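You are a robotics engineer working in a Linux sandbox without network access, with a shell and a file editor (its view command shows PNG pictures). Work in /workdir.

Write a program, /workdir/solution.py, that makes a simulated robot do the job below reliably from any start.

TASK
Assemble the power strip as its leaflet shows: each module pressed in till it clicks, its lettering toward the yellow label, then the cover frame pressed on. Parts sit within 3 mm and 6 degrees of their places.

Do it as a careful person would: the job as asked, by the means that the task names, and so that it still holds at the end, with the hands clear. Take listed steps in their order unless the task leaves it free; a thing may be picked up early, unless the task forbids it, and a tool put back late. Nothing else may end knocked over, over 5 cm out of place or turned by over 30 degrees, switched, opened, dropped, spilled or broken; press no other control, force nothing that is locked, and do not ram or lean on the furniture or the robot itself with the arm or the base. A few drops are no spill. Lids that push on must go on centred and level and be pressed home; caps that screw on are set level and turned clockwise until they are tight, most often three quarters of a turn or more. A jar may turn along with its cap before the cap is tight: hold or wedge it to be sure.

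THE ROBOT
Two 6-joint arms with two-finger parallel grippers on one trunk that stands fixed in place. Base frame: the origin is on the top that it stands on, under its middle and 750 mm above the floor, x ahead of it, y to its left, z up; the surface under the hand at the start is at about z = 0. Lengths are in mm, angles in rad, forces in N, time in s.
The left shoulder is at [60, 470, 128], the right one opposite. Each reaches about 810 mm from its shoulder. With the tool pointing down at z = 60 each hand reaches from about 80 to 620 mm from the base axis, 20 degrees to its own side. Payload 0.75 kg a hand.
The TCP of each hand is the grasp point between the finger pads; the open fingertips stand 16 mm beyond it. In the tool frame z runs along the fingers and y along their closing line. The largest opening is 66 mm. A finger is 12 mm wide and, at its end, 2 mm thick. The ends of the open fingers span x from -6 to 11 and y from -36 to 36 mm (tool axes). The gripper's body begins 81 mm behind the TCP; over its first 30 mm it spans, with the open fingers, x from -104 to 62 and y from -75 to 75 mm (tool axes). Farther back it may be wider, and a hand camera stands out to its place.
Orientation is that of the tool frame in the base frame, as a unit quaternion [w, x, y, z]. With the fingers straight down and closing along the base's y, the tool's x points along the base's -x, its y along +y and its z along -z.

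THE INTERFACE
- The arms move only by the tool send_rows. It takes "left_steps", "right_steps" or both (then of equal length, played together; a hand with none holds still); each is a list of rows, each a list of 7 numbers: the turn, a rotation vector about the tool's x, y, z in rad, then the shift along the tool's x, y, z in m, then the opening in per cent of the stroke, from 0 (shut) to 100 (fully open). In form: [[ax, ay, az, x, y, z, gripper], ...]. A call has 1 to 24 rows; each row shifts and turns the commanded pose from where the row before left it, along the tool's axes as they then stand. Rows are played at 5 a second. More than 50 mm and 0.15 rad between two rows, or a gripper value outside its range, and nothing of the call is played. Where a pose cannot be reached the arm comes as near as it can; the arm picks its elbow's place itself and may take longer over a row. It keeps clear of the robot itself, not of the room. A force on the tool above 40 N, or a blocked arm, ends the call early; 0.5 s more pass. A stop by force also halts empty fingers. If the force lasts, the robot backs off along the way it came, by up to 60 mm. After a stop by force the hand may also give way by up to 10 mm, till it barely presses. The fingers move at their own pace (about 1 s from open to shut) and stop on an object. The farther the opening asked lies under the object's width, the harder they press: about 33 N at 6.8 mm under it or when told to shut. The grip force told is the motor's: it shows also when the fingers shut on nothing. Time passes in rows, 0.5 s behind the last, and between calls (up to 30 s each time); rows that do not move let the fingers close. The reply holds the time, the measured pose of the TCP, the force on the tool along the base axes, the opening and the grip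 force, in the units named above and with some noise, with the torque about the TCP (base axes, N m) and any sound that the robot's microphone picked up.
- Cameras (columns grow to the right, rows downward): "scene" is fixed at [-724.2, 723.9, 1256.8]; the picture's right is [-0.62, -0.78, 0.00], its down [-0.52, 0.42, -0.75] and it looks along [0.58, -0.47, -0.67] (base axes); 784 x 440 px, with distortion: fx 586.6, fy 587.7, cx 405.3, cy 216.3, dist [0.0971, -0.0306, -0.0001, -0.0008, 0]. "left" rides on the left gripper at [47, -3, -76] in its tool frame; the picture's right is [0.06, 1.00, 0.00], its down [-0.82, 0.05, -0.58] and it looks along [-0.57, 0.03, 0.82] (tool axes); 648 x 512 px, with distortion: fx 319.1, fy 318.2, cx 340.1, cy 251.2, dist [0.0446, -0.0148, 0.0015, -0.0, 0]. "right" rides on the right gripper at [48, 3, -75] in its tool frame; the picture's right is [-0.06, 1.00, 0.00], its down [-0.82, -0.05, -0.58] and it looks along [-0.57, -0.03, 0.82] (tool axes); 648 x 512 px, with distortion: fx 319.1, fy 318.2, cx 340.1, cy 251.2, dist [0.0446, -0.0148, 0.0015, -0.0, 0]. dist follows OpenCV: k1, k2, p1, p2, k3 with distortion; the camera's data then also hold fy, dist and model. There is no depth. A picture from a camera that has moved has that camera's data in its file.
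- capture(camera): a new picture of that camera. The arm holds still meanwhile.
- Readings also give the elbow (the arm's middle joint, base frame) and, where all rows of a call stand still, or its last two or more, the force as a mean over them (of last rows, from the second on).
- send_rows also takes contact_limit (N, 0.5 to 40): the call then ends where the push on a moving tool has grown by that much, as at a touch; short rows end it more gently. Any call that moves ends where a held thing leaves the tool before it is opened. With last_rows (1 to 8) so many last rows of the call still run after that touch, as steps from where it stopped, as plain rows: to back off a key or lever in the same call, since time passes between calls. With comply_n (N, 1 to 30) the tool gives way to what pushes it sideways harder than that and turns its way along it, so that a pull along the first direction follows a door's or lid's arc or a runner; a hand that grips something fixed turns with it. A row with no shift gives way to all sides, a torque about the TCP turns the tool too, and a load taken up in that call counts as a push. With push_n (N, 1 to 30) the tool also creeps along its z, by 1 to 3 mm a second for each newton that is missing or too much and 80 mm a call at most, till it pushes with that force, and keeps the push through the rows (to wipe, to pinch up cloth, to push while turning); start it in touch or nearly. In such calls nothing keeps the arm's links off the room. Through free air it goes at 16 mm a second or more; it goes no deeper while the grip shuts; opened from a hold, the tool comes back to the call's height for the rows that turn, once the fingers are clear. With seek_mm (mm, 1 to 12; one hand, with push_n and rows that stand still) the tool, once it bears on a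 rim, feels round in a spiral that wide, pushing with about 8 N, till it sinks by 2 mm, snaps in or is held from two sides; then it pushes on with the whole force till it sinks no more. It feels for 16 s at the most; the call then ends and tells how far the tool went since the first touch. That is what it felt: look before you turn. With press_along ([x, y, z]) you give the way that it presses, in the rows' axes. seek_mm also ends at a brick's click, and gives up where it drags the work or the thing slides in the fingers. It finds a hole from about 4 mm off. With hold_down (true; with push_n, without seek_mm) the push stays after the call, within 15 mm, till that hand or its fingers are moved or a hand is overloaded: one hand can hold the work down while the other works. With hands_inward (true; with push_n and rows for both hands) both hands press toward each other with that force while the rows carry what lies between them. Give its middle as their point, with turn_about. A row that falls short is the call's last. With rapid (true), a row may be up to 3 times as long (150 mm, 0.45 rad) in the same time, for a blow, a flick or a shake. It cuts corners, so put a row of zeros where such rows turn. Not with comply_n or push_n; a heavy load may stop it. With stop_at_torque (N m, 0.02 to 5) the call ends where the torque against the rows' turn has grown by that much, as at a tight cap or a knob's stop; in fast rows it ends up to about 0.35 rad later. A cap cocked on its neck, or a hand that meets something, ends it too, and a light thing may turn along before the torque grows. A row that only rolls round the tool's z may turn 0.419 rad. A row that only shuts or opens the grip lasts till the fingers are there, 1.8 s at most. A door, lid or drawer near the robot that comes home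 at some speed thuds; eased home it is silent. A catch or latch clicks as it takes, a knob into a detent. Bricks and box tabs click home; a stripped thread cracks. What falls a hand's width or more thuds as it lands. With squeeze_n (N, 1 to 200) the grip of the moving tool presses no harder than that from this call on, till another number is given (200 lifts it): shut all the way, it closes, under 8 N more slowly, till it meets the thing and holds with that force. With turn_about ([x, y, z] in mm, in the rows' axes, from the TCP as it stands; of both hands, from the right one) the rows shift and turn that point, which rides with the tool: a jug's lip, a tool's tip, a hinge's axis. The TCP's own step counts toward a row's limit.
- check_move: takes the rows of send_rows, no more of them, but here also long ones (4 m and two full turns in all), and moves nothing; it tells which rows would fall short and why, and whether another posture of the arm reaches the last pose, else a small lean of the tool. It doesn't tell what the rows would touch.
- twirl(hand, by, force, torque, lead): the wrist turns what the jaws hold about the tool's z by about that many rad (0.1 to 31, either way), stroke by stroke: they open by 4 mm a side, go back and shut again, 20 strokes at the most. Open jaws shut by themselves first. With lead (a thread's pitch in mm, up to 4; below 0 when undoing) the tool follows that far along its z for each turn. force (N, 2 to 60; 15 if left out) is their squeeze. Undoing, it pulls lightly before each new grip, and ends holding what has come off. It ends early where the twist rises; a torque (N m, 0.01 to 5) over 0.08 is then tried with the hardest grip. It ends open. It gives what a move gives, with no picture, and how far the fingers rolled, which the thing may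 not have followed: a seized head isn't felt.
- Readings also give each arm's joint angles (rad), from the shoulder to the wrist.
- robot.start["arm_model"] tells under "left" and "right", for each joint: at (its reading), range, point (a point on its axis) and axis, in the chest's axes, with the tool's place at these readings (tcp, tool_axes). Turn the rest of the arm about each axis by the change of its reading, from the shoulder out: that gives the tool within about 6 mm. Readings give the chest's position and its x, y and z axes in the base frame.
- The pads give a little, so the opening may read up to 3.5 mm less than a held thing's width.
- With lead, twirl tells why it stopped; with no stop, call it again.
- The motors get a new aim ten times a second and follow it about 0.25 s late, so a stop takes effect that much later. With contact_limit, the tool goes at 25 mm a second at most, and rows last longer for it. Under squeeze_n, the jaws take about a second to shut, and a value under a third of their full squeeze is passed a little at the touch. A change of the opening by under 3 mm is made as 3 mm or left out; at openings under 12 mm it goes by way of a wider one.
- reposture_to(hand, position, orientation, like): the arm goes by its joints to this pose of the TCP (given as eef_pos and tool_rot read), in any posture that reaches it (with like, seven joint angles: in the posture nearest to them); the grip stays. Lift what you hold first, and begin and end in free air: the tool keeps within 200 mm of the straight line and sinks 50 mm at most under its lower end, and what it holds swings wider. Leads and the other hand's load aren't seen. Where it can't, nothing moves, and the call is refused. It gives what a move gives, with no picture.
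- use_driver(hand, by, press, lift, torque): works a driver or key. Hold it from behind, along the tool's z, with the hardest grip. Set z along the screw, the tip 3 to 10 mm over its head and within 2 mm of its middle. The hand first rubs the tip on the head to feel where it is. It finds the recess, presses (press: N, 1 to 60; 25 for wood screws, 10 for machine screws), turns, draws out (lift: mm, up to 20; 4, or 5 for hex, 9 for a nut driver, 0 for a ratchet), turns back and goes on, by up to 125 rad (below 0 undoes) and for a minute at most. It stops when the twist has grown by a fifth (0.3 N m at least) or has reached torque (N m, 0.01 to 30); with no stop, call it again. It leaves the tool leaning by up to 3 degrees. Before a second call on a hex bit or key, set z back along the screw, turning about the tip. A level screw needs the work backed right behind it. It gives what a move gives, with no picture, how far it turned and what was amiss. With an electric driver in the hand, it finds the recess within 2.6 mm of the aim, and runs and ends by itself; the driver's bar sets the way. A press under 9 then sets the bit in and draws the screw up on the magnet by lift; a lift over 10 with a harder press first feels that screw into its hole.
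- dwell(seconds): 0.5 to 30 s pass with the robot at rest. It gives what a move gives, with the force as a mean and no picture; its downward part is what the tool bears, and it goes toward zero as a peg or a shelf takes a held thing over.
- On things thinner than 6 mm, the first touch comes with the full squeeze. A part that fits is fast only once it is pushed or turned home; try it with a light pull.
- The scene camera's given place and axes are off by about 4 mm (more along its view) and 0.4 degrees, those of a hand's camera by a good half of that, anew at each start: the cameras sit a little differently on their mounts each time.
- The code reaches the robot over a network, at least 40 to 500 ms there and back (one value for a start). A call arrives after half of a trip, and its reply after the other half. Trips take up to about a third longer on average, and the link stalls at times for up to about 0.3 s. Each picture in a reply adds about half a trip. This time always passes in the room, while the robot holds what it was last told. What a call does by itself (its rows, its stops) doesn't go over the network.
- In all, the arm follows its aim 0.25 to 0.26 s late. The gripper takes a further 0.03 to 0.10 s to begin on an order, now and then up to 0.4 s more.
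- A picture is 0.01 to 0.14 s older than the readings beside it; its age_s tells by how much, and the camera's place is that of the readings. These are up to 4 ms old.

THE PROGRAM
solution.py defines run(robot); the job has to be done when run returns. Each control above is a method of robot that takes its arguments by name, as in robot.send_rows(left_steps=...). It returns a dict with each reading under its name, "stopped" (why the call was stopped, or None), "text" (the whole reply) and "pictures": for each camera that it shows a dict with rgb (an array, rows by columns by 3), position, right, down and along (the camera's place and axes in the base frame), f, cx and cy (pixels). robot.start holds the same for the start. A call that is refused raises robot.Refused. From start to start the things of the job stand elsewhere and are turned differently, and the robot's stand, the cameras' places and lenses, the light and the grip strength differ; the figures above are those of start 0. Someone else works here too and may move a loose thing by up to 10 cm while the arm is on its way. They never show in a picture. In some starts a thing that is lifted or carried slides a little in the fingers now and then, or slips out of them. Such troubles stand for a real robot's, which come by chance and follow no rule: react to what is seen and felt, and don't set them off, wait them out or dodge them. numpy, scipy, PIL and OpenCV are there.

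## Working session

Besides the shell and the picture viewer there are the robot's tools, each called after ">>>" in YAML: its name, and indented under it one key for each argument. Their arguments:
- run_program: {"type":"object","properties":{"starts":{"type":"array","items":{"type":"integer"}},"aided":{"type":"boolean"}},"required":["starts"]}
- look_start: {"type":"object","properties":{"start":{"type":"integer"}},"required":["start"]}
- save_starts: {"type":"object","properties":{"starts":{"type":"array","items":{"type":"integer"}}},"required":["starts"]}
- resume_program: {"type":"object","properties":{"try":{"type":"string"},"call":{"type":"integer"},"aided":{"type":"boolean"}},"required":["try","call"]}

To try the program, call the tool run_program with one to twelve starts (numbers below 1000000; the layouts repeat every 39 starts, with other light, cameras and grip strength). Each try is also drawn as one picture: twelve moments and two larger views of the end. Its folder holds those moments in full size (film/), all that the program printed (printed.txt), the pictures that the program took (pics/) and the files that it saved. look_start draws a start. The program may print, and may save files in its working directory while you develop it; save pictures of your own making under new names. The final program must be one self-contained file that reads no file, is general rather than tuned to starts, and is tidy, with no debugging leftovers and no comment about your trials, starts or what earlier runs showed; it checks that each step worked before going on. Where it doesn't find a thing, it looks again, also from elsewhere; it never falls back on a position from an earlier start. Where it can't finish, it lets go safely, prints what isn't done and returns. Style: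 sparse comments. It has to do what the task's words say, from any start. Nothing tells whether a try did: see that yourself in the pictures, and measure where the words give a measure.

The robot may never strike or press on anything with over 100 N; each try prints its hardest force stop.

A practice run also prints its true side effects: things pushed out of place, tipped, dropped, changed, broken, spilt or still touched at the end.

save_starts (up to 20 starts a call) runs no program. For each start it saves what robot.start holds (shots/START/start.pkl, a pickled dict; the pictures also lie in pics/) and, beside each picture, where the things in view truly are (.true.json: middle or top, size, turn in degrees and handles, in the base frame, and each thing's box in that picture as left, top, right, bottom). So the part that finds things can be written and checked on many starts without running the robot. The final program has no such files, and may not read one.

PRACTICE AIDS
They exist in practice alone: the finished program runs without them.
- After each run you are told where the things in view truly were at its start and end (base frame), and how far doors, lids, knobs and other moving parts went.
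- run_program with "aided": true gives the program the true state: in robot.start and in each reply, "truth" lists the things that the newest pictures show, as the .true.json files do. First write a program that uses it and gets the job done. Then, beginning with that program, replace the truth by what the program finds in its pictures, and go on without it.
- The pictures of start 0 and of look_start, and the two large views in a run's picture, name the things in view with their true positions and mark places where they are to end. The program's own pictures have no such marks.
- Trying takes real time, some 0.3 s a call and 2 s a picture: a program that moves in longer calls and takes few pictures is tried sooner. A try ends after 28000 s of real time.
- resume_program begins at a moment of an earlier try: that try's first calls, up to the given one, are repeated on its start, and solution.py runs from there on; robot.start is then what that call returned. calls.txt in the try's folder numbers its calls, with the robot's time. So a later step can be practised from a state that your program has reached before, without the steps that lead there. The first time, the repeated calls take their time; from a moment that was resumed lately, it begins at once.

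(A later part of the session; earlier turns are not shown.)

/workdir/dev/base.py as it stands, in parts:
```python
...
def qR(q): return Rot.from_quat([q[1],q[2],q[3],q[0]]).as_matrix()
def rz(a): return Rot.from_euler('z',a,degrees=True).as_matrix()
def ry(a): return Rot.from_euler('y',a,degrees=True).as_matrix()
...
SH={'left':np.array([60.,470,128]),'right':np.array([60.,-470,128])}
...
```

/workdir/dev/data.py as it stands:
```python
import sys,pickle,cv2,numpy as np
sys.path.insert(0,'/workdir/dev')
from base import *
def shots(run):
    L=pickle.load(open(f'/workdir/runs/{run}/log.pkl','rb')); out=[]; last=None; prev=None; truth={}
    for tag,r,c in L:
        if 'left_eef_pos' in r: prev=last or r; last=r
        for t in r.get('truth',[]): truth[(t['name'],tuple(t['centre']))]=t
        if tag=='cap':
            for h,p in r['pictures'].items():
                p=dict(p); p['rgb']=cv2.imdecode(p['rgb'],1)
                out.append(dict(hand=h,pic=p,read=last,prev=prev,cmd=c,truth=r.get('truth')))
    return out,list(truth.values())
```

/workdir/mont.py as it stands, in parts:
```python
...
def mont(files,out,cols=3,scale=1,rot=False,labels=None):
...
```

View /workdir/v/a.png

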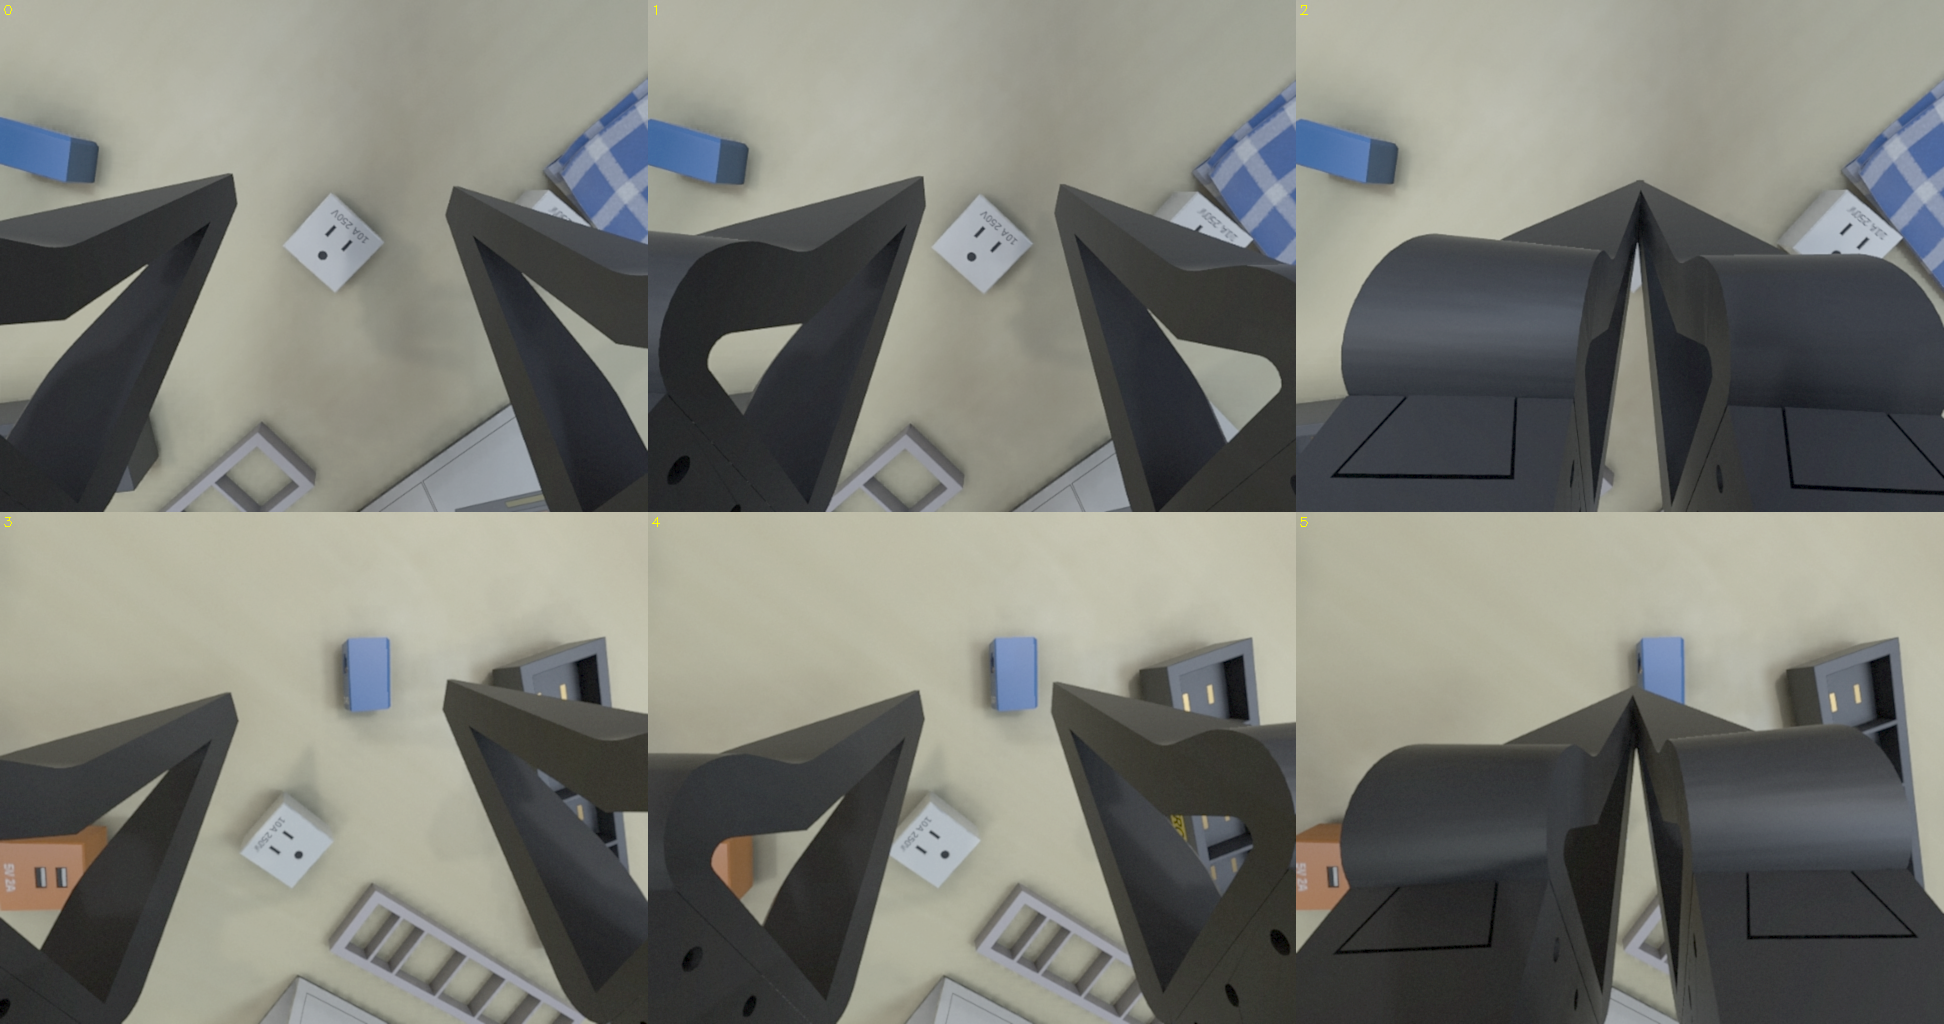

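View /workdir/runs/005_start13/film.png

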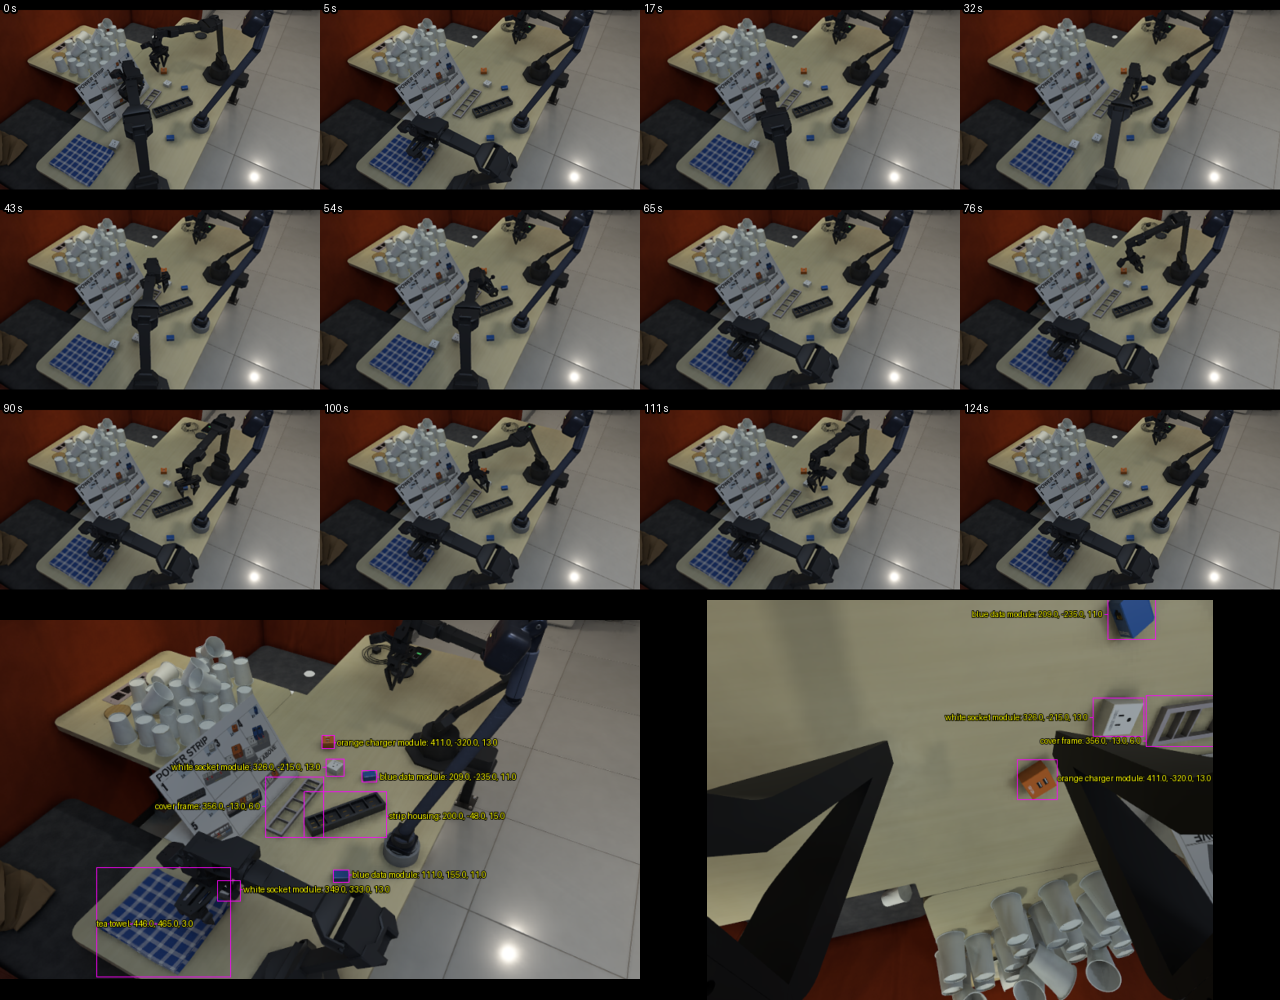

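```bash
cd /workdir; cat > dev/ef.py <<'E'
import numpy as np, cv2
from scipy.spatial.transform import Rotation as Rot
def T(R,p):
    M=np.eye(4); M[:3,:3]=R; M[:3,3]=p; return M
def inv(M): return T(M[:3,:3].T,-M[:3,:3].T@M[:3,3])
def ap(M,P): return P@M[:3,:3].T+M[:3,3]
def ex(v): return T(Rot.from_rotvec(v[:3]).as_matrix(),v[3:])
def lg(M): return np.r_[Rot.from_matrix(M[:3,:3]).as_rotvec(),M[:3,3]]
class View:
    def __init__(s,p):
        s.rgb=p['rgb']; s.f=np.array([p['f'],p['fy']]); s.c=np.array([p['cx'],p['cy']]); s.k=np.array(p['dist'],float)
        u,_,v=np.linalg.svd(np.c_[p['right'],p['down'],p['along']])
        s.T=T(u@v,p['position']); s.h,s.w=s.rgb.shape[:2]
        s.im=cv2.GaussianBlur(np.sqrt(s.rgb.astype(np.float32)/255+0.02),(0,0),0.7)
        s.mask=np.zeros((s.h,s.w),np.uint8)
    def proj(s,P):
        x=P[...,:2]/np.maximum(P[...,2:],1); r=np.minimum((x*x).sum(-1),2.2); k=s.k
        a,b=x[...,0],x[...,1]; g=1+r*(k[0]+r*(k[1]+r*k[4]))
        return np.stack([a*g+2*k[2]*a*b+k[3]*(r+2*a*a),b*g+k[2]*(r+2*b*b)+2*k[3]*a*b],-1)*s.f+s.c
    def ray(s,px):
        K=np.array([[s.f[0],0,s.c[0]],[0,s.f[1],s.c[1]],[0,0,1]])
        u=cv2.undistortPoints(np.array(px,float).reshape(-1,1,2),K,s.k).reshape(-1,2)
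        return np.c_[u,np.ones(len(u))]
    def samp(s,im,px,border=cv2.BORDER_REPLICATE):
        px=px.astype(np.float32); sh=px.shape[:-1]; q=px.reshape(sh[0],-1,2)
        return cv2.remap(im,q,None,cv2.INTER_LINEAR,borderMode=border).reshape(*sh,*im.shape[2:])
    def free(s,px):
        ok=(px[:,0]>3)&(px[:,0]<s.w-4)&(px[:,1]>3)&(px[:,1]<s.h-4)
        q=np.clip(px,0,[s.w-1,s.h-1]).astype(int)
        return ok&(s.mask[q[:,1],q[:,0]]==0)
def hidden(eye,P,B,eps=0.15):
    d=(eye-P)[:,None,:]; d=np.where(abs(d)<1e-9,1e-9,d)
    a=(B[None,:,0]+eps-P[:,None])/d; b=(B[None,:,1]-eps-P[:,None])/d
    lo=np.minimum(a,b).max(2); hi=np.maximum(a,b).min(2)
    return ((lo<hi)&(hi>0)&(lo<1)).any(1)
def rect(x0,x1,y0,y1,z):
    c=np.array([[x0,y0,z],[x1,y0,z],[x1,y1,z],[x0,y1,z]],float)
    return [(c[i],c[(i+1)%4]) for i in range(4)]
def samples(E,step=3,counts=None):
    P=[];D=[];I=[]
    for i,(a,b) in enumerate(E):
        L=np.linalg.norm(b-a); n=counts[i] if counts is not None else max(1,int((L-2)/step))
        t=(1+(np.arange(n)+.5)/n*(L-2))/L
        P.append(a+t[:,None]*(b-a)); D.append(np.tile((b-a)/L,(n,1))); I+= [i]*n
    return np.vstack(P),np.vstack(D),np.array(I)
def measure(v,M,P,D,r):
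    u=v.proj(ap(M,P)); t=v.proj(ap(M,P+D))-u; t/=np.linalg.norm(t,axis=1)[:,None]+1e-9
    n=np.c_[-t[:,1],t[:,0]]; st=0.5
    o=np.arange(-r-1.5,r+1.6,st)
    g=u[:,None,None]+o[None,:,None,None]*n[:,None,None]+np.array([-2,0,2.])[None,None,:,None]*t[:,None,None]
    I=v.samp(v.im,g).mean(2)
    G=np.linalg.norm(I[:,2:]-I[:,:-2],axis=2); o=o[1:-1]
    pk=(G[:,1:-1]>=G[:,:-2])&(G[:,1:-1]>G[:,2:])
    sc=np.where(pk,np.minimum(G[:,1:-1],0.05)**.5*np.exp(-.5*(o[1:-1]/(r*.7))**2),0)
    j=sc.argmax(1)+1; i=np.arange(len(P))
    a,b,c=G[i,j-1],G[i,j],G[i,j+1]
    d=o[j]+st*np.clip(.5*(a-c)/np.minimum(a-2*b+c,-1e-9),-.5,.5)
    w=np.clip((b-0.008)/0.03,0,1)*(sc.max(1)>0)
    return u+d[:,None]*n,n,w,d
def fit(v,M,P,D,B,ranges=(8,5,3,2,2),sig=(.05,.05,.1,20,20,20)):
    M0=M.copy(); W=np.diag(1/np.array(sig)**2)
    for r in ranges:
        ok=~hidden(inv(M)[:3,3],P,B)&v.free(v.proj(ap(M,P)))&(ap(M,P)[:,2]>20)
        if ok.sum()<12: return M,0,0,None,None
        p=P[ok]; q,n,w,d=measure(v,M,p,D[ok],r)
        for it in range(4):
            u=v.proj(ap(M,p)); e=((q-u)*n).sum(1)
            J=np.stack([((v.proj(ap(M@ex(np.eye(6)[k]*h),p))-u)*n).sum(1)/h for k,h in enumerate([1e-4]*3+[1e-2]*3)],1)
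            s=max(r/4,0.5); ww=w/(1+(e/s)**2)/s**2*.25
            H=J.T@(J*ww[:,None]); M=M@ex(np.linalg.solve(H+W,J.T@(ww*e)-W@lg(inv(M0)@M)))
    return M,np.mean((abs(e)<1)*(w>.1)),ok.sum(),H,(np.where(ok)[0],q,n,w,e)
def shift_search(v,M,P,D,B,rng=50,rots=(-4,-2,0,2,4)):
    g=cv2.GaussianBlur(v.im,(0,0),1.5); gx=cv2.Sobel(g,-1,1,0)/8; gy=cv2.Sobel(g,-1,0,1)/8
    maps=[]
    for k in range(8):
        a=k*np.pi/8; m=np.minimum(np.linalg.norm(gx*np.cos(a)+gy*np.sin(a),axis=2)**2/(np.linalg.norm(gx,axis=2)**2+np.linalg.norm(gy,axis=2)**2+.008**2),1)**2
        m[v.mask>0]=0.2; maps.append(np.pad(cv2.GaussianBlur(m,(0,0),1.5),200,constant_values=.2))
    maps=np.array(maps); ok=~hidden(inv(M)[:3,3],P,B); P=P[ok][::2];D=D[ok][::2]
    best=(-1,)
    for dr in rots:
      for dz in (-8,0,8):
        for sx in np.arange(-rng,rng+1,25):
          for sy in np.arange(-rng,rng+1,25):
            Mr=ex([-sy/v.f[0],sx/v.f[0],0,0,0,0])@M@ex([0,0,np.radians(dr),0,0,dz])
            u=v.proj(ap(Mr,P)); t=v.proj(ap(Mr,P+D))-u
            k=np.round((np.arctan2(t[:,0],-t[:,1])%np.pi)/(np.pi/8)).astype(int)%8
            u=np.clip(np.round(u).astype(int),-150,[v.w+150,v.h+150])+200
            o=np.arange(-12,13,2)
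            S=maps[k[:,None,None],u[:,1,None,None]+o[None,:,None],u[:,0,None,None]+o[None,None,:]].mean(0)
            j=np.unravel_index(S.argmax(),S.shape)
            if S[j]>best[0]:
                c=v.proj(Mr[:3,3]); a=v.ray(c)[0]; b=v.ray(c+[o[j[1]],o[j[0]]])[0]
                w=np.cross(a/np.linalg.norm(a),b/np.linalg.norm(b))
                best=(S[j],ex(np.r_[w,0,0,0])@Mr)
    return best
def draw(v,M,P,B,im=None,s=1,col=(0,0,255)):
    if im is None: im=cv2.resize((255*(v.rgb[...,::-1]/255.)**.6).astype(np.uint8),None,fx=s,fy=s,interpolation=cv2.INTER_CUBIC)
    ok=~hidden(inv(M)[:3,3],P,B); u=v.proj(ap(M,P[ok])); u=u[v.free(u)]
    for x,y in (u+.5)*s-.5: cv2.circle(im,(int(round(x)),int(round(y))),1 if s>1.5 else 0,col,-1)
    return im
def wedge(v,hand):
    pl={'left':[[(236,168),(243,206),(108,512),(-5,512),(-5,212)],[(451,180),(440,216),(545,512),(650,512),(650,238)]],
        'right':[[(235,175),(244,209),(125,512),(-5,512),(-5,238)],[(444,162),(436,199),(553,512),(650,512),(650,200)]]}[hand]
    for p in pl: cv2.fillPoly(v.mask,[np.array(p)],1)
    v.mask=cv2.dilate(v.mask,np.ones((15,15),np.uint8))
def strip(g,top,floor,contacts=True):
    W,N,d,Y,cw,ch,cy=g
    xs=[];x=-(4*W+2*N+5*d)/2
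    for w in (W,W,W,W,N,N): xs.append((x,x+w)); x+=w+d
    E=rect(-124,124,-29,29,top); B=[[[-124,-29,0],[124,-Y/2,top]],[[-124,Y/2,0],[124,29,top]]]
    e=[-124]+[a for b in xs for a in b]+[124]
    for i in range(7): B.append([[e[2*i],-29,0],[e[2*i+1],29,top]])
    if floor>0: B.append([[-124,-29,0],[124,29,floor]])
    for a,b in xs:
        E+=rect(a,b,-Y/2,Y/2,top)
        if contacts:
            for s in(-1,1): E+=rect((a+b)/2-cw/2,(a+b)/2+cw/2,s*cy-ch/2,s*cy+ch/2,floor+.2)
    return E,np.array(B,float),xs
E
cat > dev/t1.py <<'E'
from data import *; from ef import *
sys.path.insert(0,'/workdir'); from mont import *
g=[43.4,22.4,3,43.4,12,4,9]
E,B,_=strip(g,30,16); P,D,I=samples(E)
out={}
for run in ['005_start4','005_start13','005_start17','005_start33']:
    S,Tr=shots(run); H=[t for t in Tr if t['name']=='strip housing'][0]
    To=T(rz(H['yaw']),[*H['centre'][:2],0]); ims=[]
    for i,s in enumerate(S):
        if s['hand']=='scene' or s['read'][s['hand']+'_finger_gap']<64: continue
        v=View(s['pic']); wedge(v,s['hand']); M=inv(v.T)@To
        sc,M1=shift_search(v,M,P,D,B)
        M2,q,n,_,m=fit(v,M1,P,D,B)
        e=lg(To@inv(M2)@inv(v.T)); 
        out[run,i]=(M2,q,n)
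        if len(ims)<6 and i>10: ims.append(draw(v,M2,P,B))
    print(run,[round(o[1],2) for k,o in out.items() if k[0]==run])
    if run=='005_start13': mont(ims,'/workdir/v/a.png')
pickle.dump(out,open('/workdir/dev/fit1.pkl','wb'))
E
cd dev; time python3 t1.py
```

```text
005_start4 [np.float64(0.33), np.float64(0.94), np.float64(0.86), np.float64(0.84), np.float64(0.86), np.float64(0.93), np.float64(0.91), np.float64(0.93), np.float64(0.98), np.float64(0.89), np.float64(0.97), np.float64(0.99), np.float64(0.95), np.float64(0.97), np.float64(0.94), np.float64(0.82), np.float64(0.94), np.float64(0.92), np.float64(0.84), np.float64(0.74), np.float64(0.85), np.float64(0.95), np.float64(1.0), np.float64(0.28), np.float64(0.99), np.float64(0.87), np.float64(0.82), np.float64(0.84), np.float64(0.9), np.float64(0.95), np.float64(0.91), np.float64(0.91), np.float64(0.95), np.float64(0.88), np.float64(0.86), np.float64(0.7), np.float64(0.96), np.float64(1.0), np.float64(0.97), np.float64(0.89), np.float64(0.9), np.float64(0.94), np.float64(0.84), np.float64(0.83), np.float64(0.86), np.float64(0.9)]
005_start13 [np.float64(0.3), np.float64(0.87), np.float64(0.86), np.float64(0.87), np.float64(0.95), np.float64(0.92), np.float64(0.93), np.float64(0.99), np.float64(0.8), np.float64(0.94), np.float64(0.91), np.float64(0.89), np.float64(0.77), np.float64(0.96), np.float64(0.95), np.float64(0.91), np.float64(0.97), np.float64(0.93), np.float64(0.94), np.float64(0.98), np.float64(0.98), np.float64(0.95), np.float64(0.92), np.float64(0.98), np.float64(0.97), np.float64(0.96), np.float64(0.35), np.float64(0.88), np.float64(0.88), np.float64(0.97), np.float64(0.68), np.float64(0.5), np.float64(0.78), np.float64(0.66), np.float64(0.91), np.float64(0.41), np.float64(0.42), np.float64(0.37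), np.float64(0.36), np.float64(0.87), np.float64(0.88), np.float64(0.92), np.float64(0.73), np.float64(0.88), np.float64(0.76), np.float64(0.88)]
005_start17 [0, np.float64(0.91), np.float64(0.85), np.float64(0.81), np.float64(0.78), np.float64(0.95), np.float64(0.94), np.float64(0.92), np.float64(0.97), np.float64(0.99), np.float64(0.98), np.float64(0.94), np.float64(0.86), np.float64(0.91), np.float64(0.96), np.float64(0.89), np.float64(0.77), np.float64(0.83), np.float64(0.93), np.float64(0.98), np.float64(0.96), np.float64(0.92), np.float64(0.83), 0, np.float64(0.79), np.float64(0.84), np.float64(0.92), np.float64(0.9), np.float64(0.92), np.float64(0.92), np.float64(0.52), np.float64(0.64), np.float64(0.77), np.float64(0.63), np.float64(0.65), np.float64(0.64), np.float64(0.91), np.float64(0.91), np.float64(0.91), np.float64(0.88), np.float64(0.86), np.float64(0.74), np.float64(0.84), np.float64(0.8), np.float64(0.94), np.float64(0.93)]
005_start33 [0, np.float64(0.85), np.float64(0.87), np.float64(0.84), np.float64(0.88), np.float64(0.85), np.float64(0.87), np.float64(0.94), np.float64(0.95), np.float64(0.93), np.float64(0.69), np.float64(0.98), np.float64(0.87), np.float64(0.89), np.float64(0.83), np.float64(0.88), np.float64(0.86), np.float64(0.81), np.float64(0.96), np.float64(0.85), np.float64(0.88), np.float64(0.87), np.float64(0.94), 0, np.float64(0.98), np.float64(0.97), np.float64(0.77), np.float64(0.94), np.float64(0.87), np.float64(0.93), np.float64(0.93), np.float64(0.91), np.float64(0.9), np.float64(0.83), np.float64(0.71), np.float64(0.81), np.float64(0.78), np.float64(0.74), np.float64(0.9), np.float64(0.9), np.float64(0.91), np.float64(0.83), np.float64(0.87), np.float64(0.85), np.float64(0.88), np.float64(0.78)]
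real	1m53.614s
user	1m49.218s
sys	0m4.391s
```

View /workdir/v/a.png

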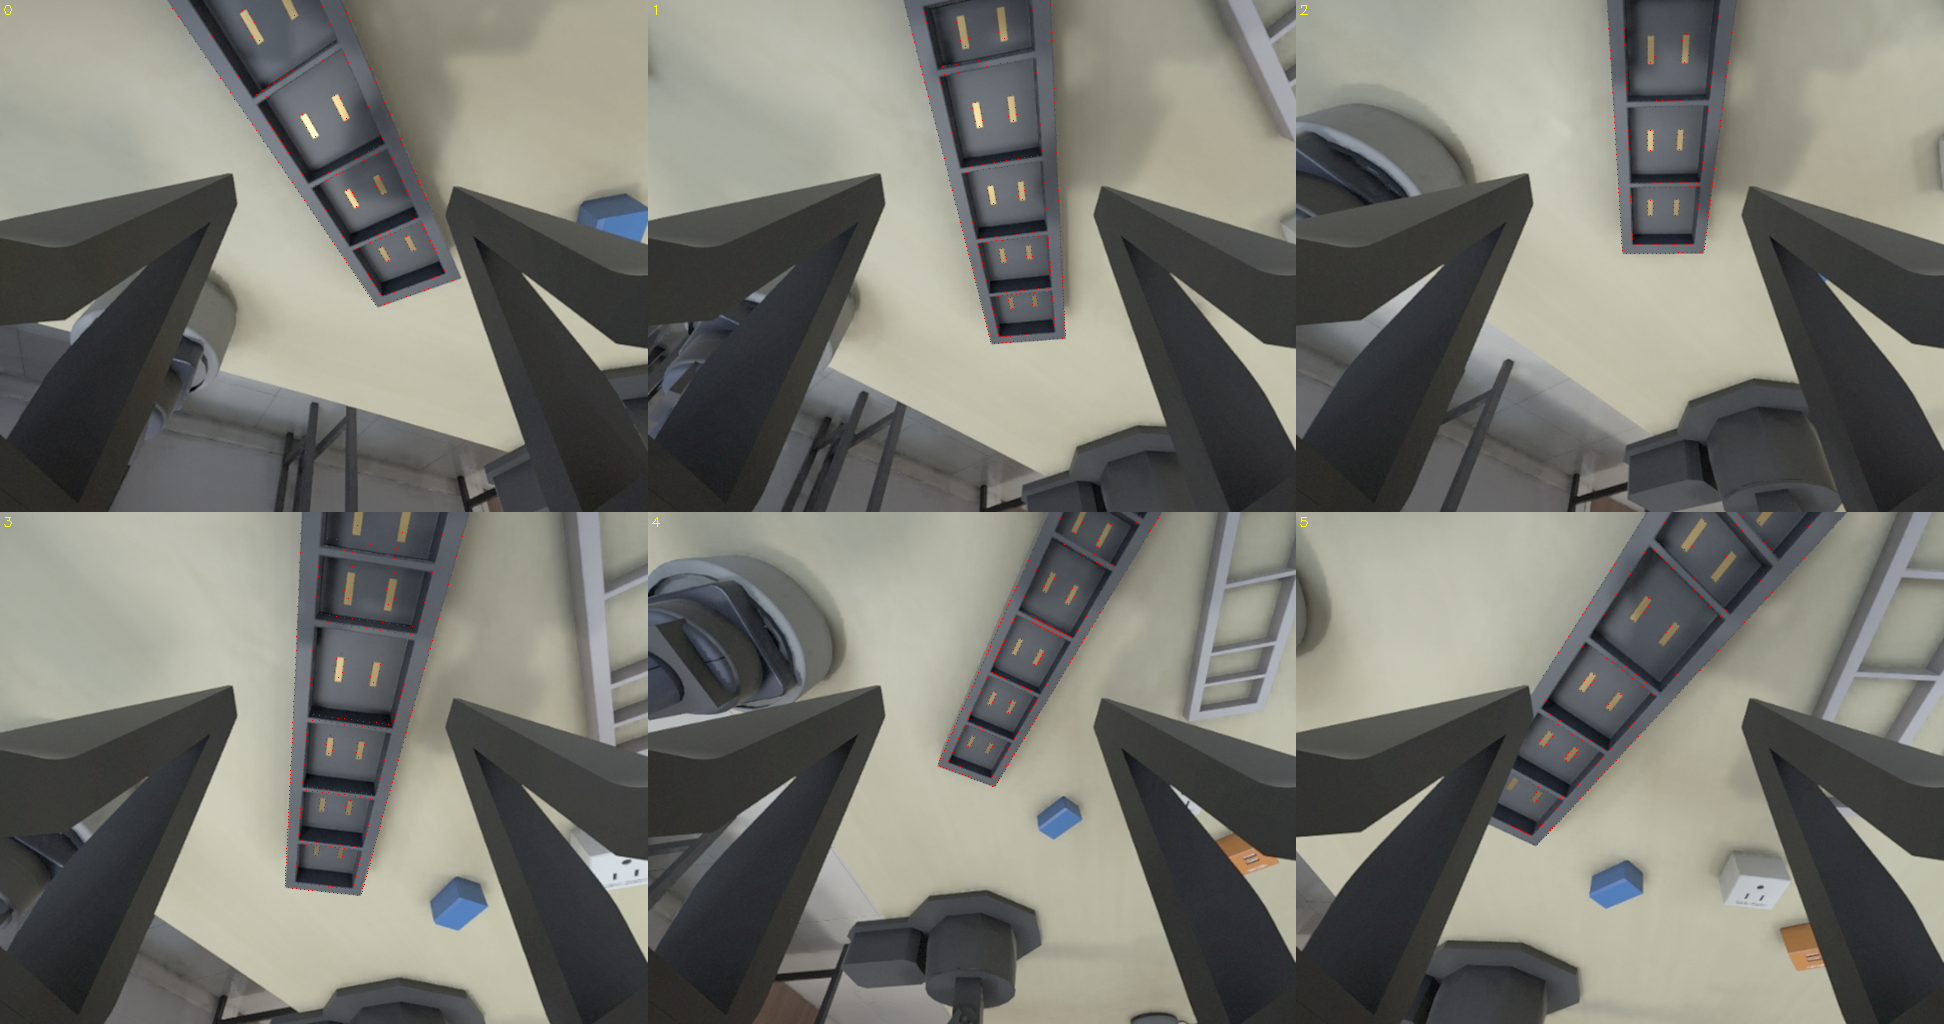

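```bash
cd /workdir/dev; cat > t2.py <<'E'
from data import *; from ef import *
np.set_printoptions(precision=2,suppress=True,linewidth=160)
out=pickle.load(open('fit1.pkl','rb'))
def model(g,top=30):
    e=g[:12]; Y,cw,ch,cy,floor,L,Wd=g[12:19]; xs=e.reshape(6,2)
    E=rect(-L/2,L/2,-Wd/2,Wd/2,top)
    for a,b in xs:
        E+=rect(a,b,-Y/2,Y/2,top)
        for s in(-1,1): E+=rect((a+b)/2-cw/2,(a+b)/2+cw/2,s*cy-ch/2,s*cy+ch/2,floor)
    return E
E,B,xs=strip([43.4,22.4,3,43.4,12,4,9],30,14)
g=np.r_[np.ravel(xs),43.4,12,4,9,16.2,248,58]
_,_,I=samples(model(g)); cnt=np.bincount(I)
V={}
for run in ['005_start4','005_start13','005_start17','005_start33']:
    S,_=shots(run)
    for (r,i),(M,q,n) in out.items():
        if r==run and q>.8 and M[2,3]<220 and n>150:
            v=View(S[i]['pic']); wedge(v,S[i]['hand']); V[r,i]=[v,M]
print(len(V))
for it in range(5):
    P,D,I=samples(model(g),counts=cnt); dP=[(samples(model(g+np.eye(len(g))[k]*.01),counts=cnt)[0]-P) for k in range(len(g))]
    A=np.eye(len(g))*.01; A[17,17]=1e7; b=np.zeros(len(g)); qs=[]
    for k,(v,M) in V.items():
        M,q,n,H,(ok,qq,nn,w,e)=fit(v,M,P,D,B,ranges=(4,2)); V[k][1]=M; qs.append(q)
        p=P[ok]; u=v.proj(ap(M,p))
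        J=np.stack([((v.proj(ap(M@ex(np.eye(6)[k]*h),p))-u)*nn).sum(1)/h for k,h in enumerate([1e-4]*3+[1e-2]*3)],1)
        G=np.stack([((v.proj(ap(M,p+d[ok]))-u)*nn).sum(1)/.01 for d in dP],1)
        ww=np.sqrt(w/(1+(e/.7)**2)); J*=ww[:,None]; G*=ww[:,None]
        G-=J@np.linalg.lstsq(J,G,rcond=None)[0]; A+=G.T@G; b+=G.T@(e*ww)
    g=g+np.linalg.solve(A,b); g[:12]-=(g[0]+g[11])/2
    print(np.mean(qs),g[:12],np.diff(g[:12]),g[12:])
E
time python3 t2.py
```

```text
80
0.8969260757987467 [-115.88  -72.61  -69.85  -26.45  -23.75   19.64   22.34   65.77   68.54   90.84   93.75  115.88] [43.26  2.77 43.4   2.69 43.39  2.71 43.43  2.78 22.3   2.91 22.13] [ 43.31  12.32   3.44   9.02  16.48 248.    57.91]
0.9503277306738097 [-115.74  -72.37  -69.75  -26.27  -23.73   19.72   22.28   65.73   68.44   90.74   93.58  115.74] [43.37  2.62 43.48  2.54 43.45  2.56 43.45  2.71 22.3   2.84 22.16] [ 43.31  12.36   3.38   9.02  16.55 248.    57.91]
0.9603564370347278 [-115.72  -72.25  -69.72  -26.21  -23.73   19.76   22.27   65.73   68.41   90.72   93.52  115.72] [43.47  2.54 43.51  2.48 43.49  2.5  43.46  2.68 22.32  2.8  22.2 ] [ 43.31  12.36   3.37   9.01  16.57 248.    57.92]
0.9621947757948455 [-115.72  -72.21  -69.71  -26.19  -23.73   19.78   22.26   65.73   68.39   90.72   93.5   115.72] [43.52  2.5  43.52  2.46 43.51  2.48 43.47  2.66 22.33  2.78 22.22] [ 43.31  12.35   3.37   9.01  16.59 248.    57.92]
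0.9622547726973132 [-115.72  -72.18  -69.71  -26.18  -23.73   19.78   22.26   65.73   68.39   90.72   93.49  115.72] [43.54  2.48 43.52  2.45 43.51  2.48 43.47  2.66 22.33  2.77 22.23] [ 43.32  12.35   3.37   9.01  16.59 248.    57.93]
real	0m10.446s
user	0m16.901s
sys	0m0.582s
```

```bash
cd /workdir/dev; cat >> ef.py <<'E'
BAYS=[(-94,42),(-48,42),(-2,42),(44,42),(79.5,21),(104.5,21)]
def strip2(top,floor,c=.7):
    E=rect(-124,124,-29,29,top); Y=21+c; B=[[[-124,-29,0],[124,-Y,top]],[[-124,Y,0],[124,29,top]]]
    e=[-124]+[x+s*(w/2+c) for x,w in BAYS for s in(-1,1)]+[124]
    for i in range(7): B.append([[e[2*i],-29,0],[e[2*i+1],29,top]])
    if floor>0: B.append([[-124,-29,0],[124,29,floor]])
    for x,w in BAYS:
        E+=rect(x-w/2-c,x+w/2+c,-Y,Y,top)
        if floor:
            for s in(-1,1): E+=rect(x-6.15,x+6.15,s*9-1.65,s*9+1.65,floor+.55)
    return E,np.array(B,float)
E
cat > t3.py <<'E'
from data import *; from ef import *
out=pickle.load(open('fit1.pkl','rb'))
E,B=strip2(30,16); P,D,I=samples(E); res=[]
for run in ['005_start4','005_start13','005_start17','005_start33']:
    S,Tr=shots(run); H=[t for t in Tr if t['name']=='strip housing'][0]
    for (r,i),(M,q,n) in out.items():
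        if r==run and q>.6:
            s=S[i]; v=View(s['pic']); wedge(v,s['hand']); M,q,n,Hh,_=fit(v,M,P,D,B,ranges=(6,4,3,2,2))
            if q>.88 and n>120:
                h=s['hand']
                res.append(dict(run=run,i=i,hand=h,M=M,H=Hh,Tc=v.T,q=np.array(s['read'][h+'_joint angles']),qp=np.array(s['prev'][h+'_joint angles']),To=T(rz(H['yaw']),[*H['centre'][:2],0]),Tt=T(qR(s['read'][h+'_tool_rot']),s['read'][h+'_eef_pos']),F=s['read'][h+'_force'],age=s['pic']['age_s']))
print(len(res)); pickle.dump(res,open('fit2.pkl','wb'))
E
python3 t3.py; cat > t4.py <<'E'
from data import *; from ef import *
np.set_printoptions(precision=2,suppress=True,linewidth=190)
res=pickle.load(open('fit2.pkl','rb'))
def joints(h,q):
    s=1 if h=='right' else -1; q=np.degrees([s*q[0],q[1],q[3],s*q[4],q[5],s*q[6]])
    R=rz(q[0]); p=SH[h].copy(); o=[(p,R[:,2]),(p,R[:,1])]
    R=R@ry(q[1]); p=p+R@[60,0,300]; o.append((p,R[:,1]))
    R=R@ry(q[2]); p=p+R@[0,0,300]; o.append((p,R[:,2]))
    R=R@rz(q[3]); o.append((p,R[:,1])); R=R@ry(q[4]); o.append((p,R[:,2])); R=R@rz(q[5])
    return o,T(R,p+R[:,2]*199.7)
if __name__=='__main__':
  for r in res:
    if r['run']=='005_start4':
        Tt=r['To']@inv(r['M'])@inv(r['Tc'])@r['Tt']
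        print(r['hand'][0],r['i'],r['Tt'][:3,3].round(),'dp',Tt[:3,3]-r['Tt'][:3,3],'dR',np.degrees(Rot.from_matrix(Tt[:3,:3]@r['Tt'][:3,:3].T).as_rotvec()),r['q'][[0,1,3,4,5,6]],np.degrees(np.sqrt(np.diag(np.linalg.inv(r['H']))[:3])))
E
python3 t4.py
```

```text
144
l 7 [238.  -4. 100.] dp [ -5.71 -10.24   4.82] dR [-0.89 -1.29 -3.5 ] [ 1.32  0.31  1.67 -0.42  0.77 -2.29] [0.27 0.08 0.03]
l 8 [265. -41. 162.] dp [-4.12 -8.53  2.3 ] dR [-1.42 -1.97 -2.24] [ 1.19  0.81  0.52 -0.01  1.8  -2.43] [0.42 0.2  0.06]
l 9 [275. -35. 128.] dp [ 1.05 -8.59  1.77] dR [-1.57 -0.16 -2.52] [ 1.17  0.79  0.69 -0.01  1.69 -2.01] [0.23 0.12 0.05]
l 10 [246.  22.  80.] dp [-1.16 -8.99  2.  ] dR [-1.44 -1.26 -3.02] [ 1.21  0.51  1.34 -0.08  1.3  -1.66] [0.22 0.08 0.04]
l 11 [257. -59. 179.] dp [-2.41 -7.43  3.62] dR [-1.61 -2.15 -2.3 ] [ 1.22  0.7   0.68 -0.01  1.61 -1.56] [0.33 0.13 0.04]
l 12 [236.  -3. 195.] dp [-0.8  -7.79  3.32] dR [-1.6  -1.93 -2.51] [ 1.23  0.45  1.05 -0.03  1.53 -1.34] [0.42 0.14 0.04]
l 13 [278. -35. 146.] dp [ 2.26 -7.67  1.9 ] dR [-1.57 -0.74 -2.4 ] [ 1.16  0.77  0.66  0.02  1.7  -1.16] [0.33 0.14 0.07]
l 14 [209.  26. 169.] dp [ 0.07 -7.2   3.15] dR [-1.42 -1.75 -2.78] [ 1.28  0.34  1.31 -0.08  1.43 -0.77] [0.5  0.21 0.04]
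l 15 [238.   5. 110.] dp [ 0.07 -6.58  1.2 ] dR [-1.33 -0.89 -2.89] [ 1.29  0.79  0.79 -0.22  1.86 -0.64] [0.3  0.07 0.03]
l 16 [256.  -6. 162.] dp [-0.02 -5.86  1.91] dR [-1.41 -2.   -2.47] [ 1.19  0.61  0.89 -0.01  1.67 -0.33] [0.45 0.16 0.05]
l 17 [253.   5. 148.] dp [ 0.32 -5.71  2.36] dR [-1.25 -2.15 -2.55] [ 1.17  0.44  1.23  0.02  1.36 -0.18] [0.41 0.13 0.05]
l 18 [264. -20. 107.] dp [-0.34 -5.49  1.73] dR [-1.18 -1.75 -2.58] [ 1.18  0.66  0.98 -0.    1.5   0.16] [0.34 0.11 0.05]
l 19 [279. -25. 148.] dp [-0.7  -5.23  2.61] dR [-0.96 -2.   -2.54] [ 1.18  0.59  0.98 -0.06  1.45  0.38] [0.48 0.28 0.07]
l 20 [257. -45. 132.] dp [-0.3  -4.76  2.12] dR [-1.13 -1.21 -2.38] [ 1.21  0.77  0.69 -0.01  1.67  0.61] [0.4  0.17 0.07]
l 21 [202.  45. 223.] dp [ 0.11 -6.01  2.91] dR [-0.61 -1.21 -2.24] [ 1.26  0.34  1.13 -0.03  1.71  0.9 ] [0.54 0.47 0.18]
l 22 [216.   3. 148.] dp [-3.57 -4.65  1.91] dR [-1.   -2.14 -2.76] [ 1.25  0.49  1.14 -0.    1.51  1.21] [0.27 0.18 0.09]
l 23 [238.  -9. 154.] dp [-2.68 -5.56  2.41] dR [-0.63 -1.29 -2.67] [ 1.28  0.55  1.02 -0.16  1.56  1.54] [0.19 0.08 0.04]
l 24 [275. -45. 113.] dp [-2.98 -5.16  1.75] dR [-0.9  -1.38 -2.47] [ 1.18  0.81  0.69 -0.01  1.64  1.55] [0.23 0.06 0.03]
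l 26 [245.  -6. 139.] dp [-2.66 -6.19  2.21] dR [-0.96 -0.89 -2.58] [ 1.21  0.57  1.04 -0.01  1.54  2.26] [0.41 0.16 0.06]
l 27 [248. -24. 166.] dp [-2.02 -6.34  1.88] dR [-1.03 -0.57 -2.39] [ 1.21  0.65  0.8  -0.01  1.69  2.4 ] [0.44 0.17 0.06]
l 28 [261. -54. 164.] dp [-4.05 -7.35  2.55] dR [-0.95 -1.01 -2.38] [ 1.26  0.83  0.48 -0.15  1.78  2.81] [0.42 0.14 0.04]
r 35 [246.  39. 186.] dp [ 3.59 -4.62  3.08] dR [-2.38 -0.4   0.55] [ 1.22  0.79  0.47 -0.01  1.88  2.56] [0.45 0.15 0.04]
r 36 [ 265. -102.   90.] dp [ 2.95 -4.27  2.85] dR [-2.56  0.26  1.5 ] [ 1.07  0.3   1.64 -0.01  1.22  2.18] [0.37 0.21 0.08]
r 38 [261. -20. 222.] dp [ 2.32 -6.29  2.5 ] dR [-2.29 -0.58  0.66] [ 1.15  0.55  0.79 -0.01  1.83  1.83] [0.53 0.31 0.06]
r 39 [253. -87.  77.] dp [ 2.71 -5.47  2.85] dR [-2.33  0.03  1.54] [ 1.11  0.34  1.62 -0.01  1.2   1.6 ] [0.23 0.11 0.06]
r 40 [228. -17. 234.] dp [ 5.78 -6.44  3.47] dR [-2.32 -0.09  0.68] [ 1.22  0.47  0.87 -0.01  1.79  1.39] [0.36 0.18 0.05]
r 41 [251.  31.  99.] dp [ 3.97 -5.98  3.81] dR [-2.25 -0.35  1.08] [ 1.21  0.7   0.93 -0.01  1.52  1.33] [0.25 0.07 0.03]
r 42 [231. -44. 188.] dp [ 5.32 -6.77  3.49] dR [-2.21 -0.27  0.98] [ 1.19  0.36  1.21 -0.01  1.58  1.  ] [0.3  0.12 0.05]
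r 43 [235.  55. 143.] dp [ 5.56 -7.27  4.29] dR [-2.05 -0.3   0.66] [ 1.25  0.81  0.58 -0.01  1.75  0.71] [0.29 0.1  0.04]
r 44 [252. -91. 114.] dp [ 4.66 -7.37  2.69] dR [-2.1   0.19  1.54] [1.06 0.27 1.6  0.1  1.27 0.19] [0.36 0.18 0.07]
r 45 [278. -79. 115.] dp [ 4.47 -7.42  2.64] dR [-2.05  0.06  1.44] [1.04 0.34 1.48 0.04 1.31 0.07] [0.46 0.25 0.06]
r 47 [256. -58. 170.] dp [ 6.63 -7.77  3.46] dR [-1.75 -0.33  1.06] [ 1.15  0.34  1.3  -0.05  1.5  -0.47] [0.42 0.14 0.04]
r 48 [217. -30. 172.] dp [ 8.41 -7.38  3.69] dR [-1.73 -0.19  1.07] [ 1.23  0.39  1.23 -0.01  1.53 -0.56] [0.46 0.2  0.05]
r 49 [233. -40. 119.] dp [ 7.28 -7.12  3.52] dR [-1.72 -0.22  1.39] [ 1.19  0.39  1.41  0.    1.34 -0.81] [0.36 0.11 0.04]
r 50 [266. -26. 164.] dp [ 8.1  -6.29  3.74] dR [-1.81  0.17  1.05] [ 1.13  0.52  1.03  0.02  1.65 -1.11] [0.42 0.16 0.06]
r 51 [262. -63.  88.] dp [ 6.01 -5.62  3.04] dR [-1.81 -0.44  1.52] [ 1.11  0.41  1.48 -0.01  1.28 -1.5 ] [0.27 0.11 0.06]
r 52 [290. -85. 235.] dp [10.87 -4.02  3.2 ] dR [-2.26  1.33  0.86] [ 1.04  0.4   0.99 -0.01  1.84 -1.62] [0.53 0.41 0.14]
r 54 [243.   1. 100.] dp [ 9.04 -4.58  3.4 ] dR [-1.92  1.19  1.23] [ 1.17  0.6   1.12  0.07  1.48 -2.1 ] [0.17 0.07 0.03]
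r 55 [264. -12. 112.] dp [ 8.34 -3.83  2.74] dR [-2.19  1.3   1.2 ] [ 1.15  0.52  1.21  0.    1.39 -2.42] [0.23 0.16 0.07]
r 56 [248.   4. 101.] dp [ 5.65 -4.11  3.4 ] dR [-2.04 -0.58  1.18] [ 1.21  0.54  1.22 -0.04  1.33 -2.44] [0.26 0.16 0.06]
```

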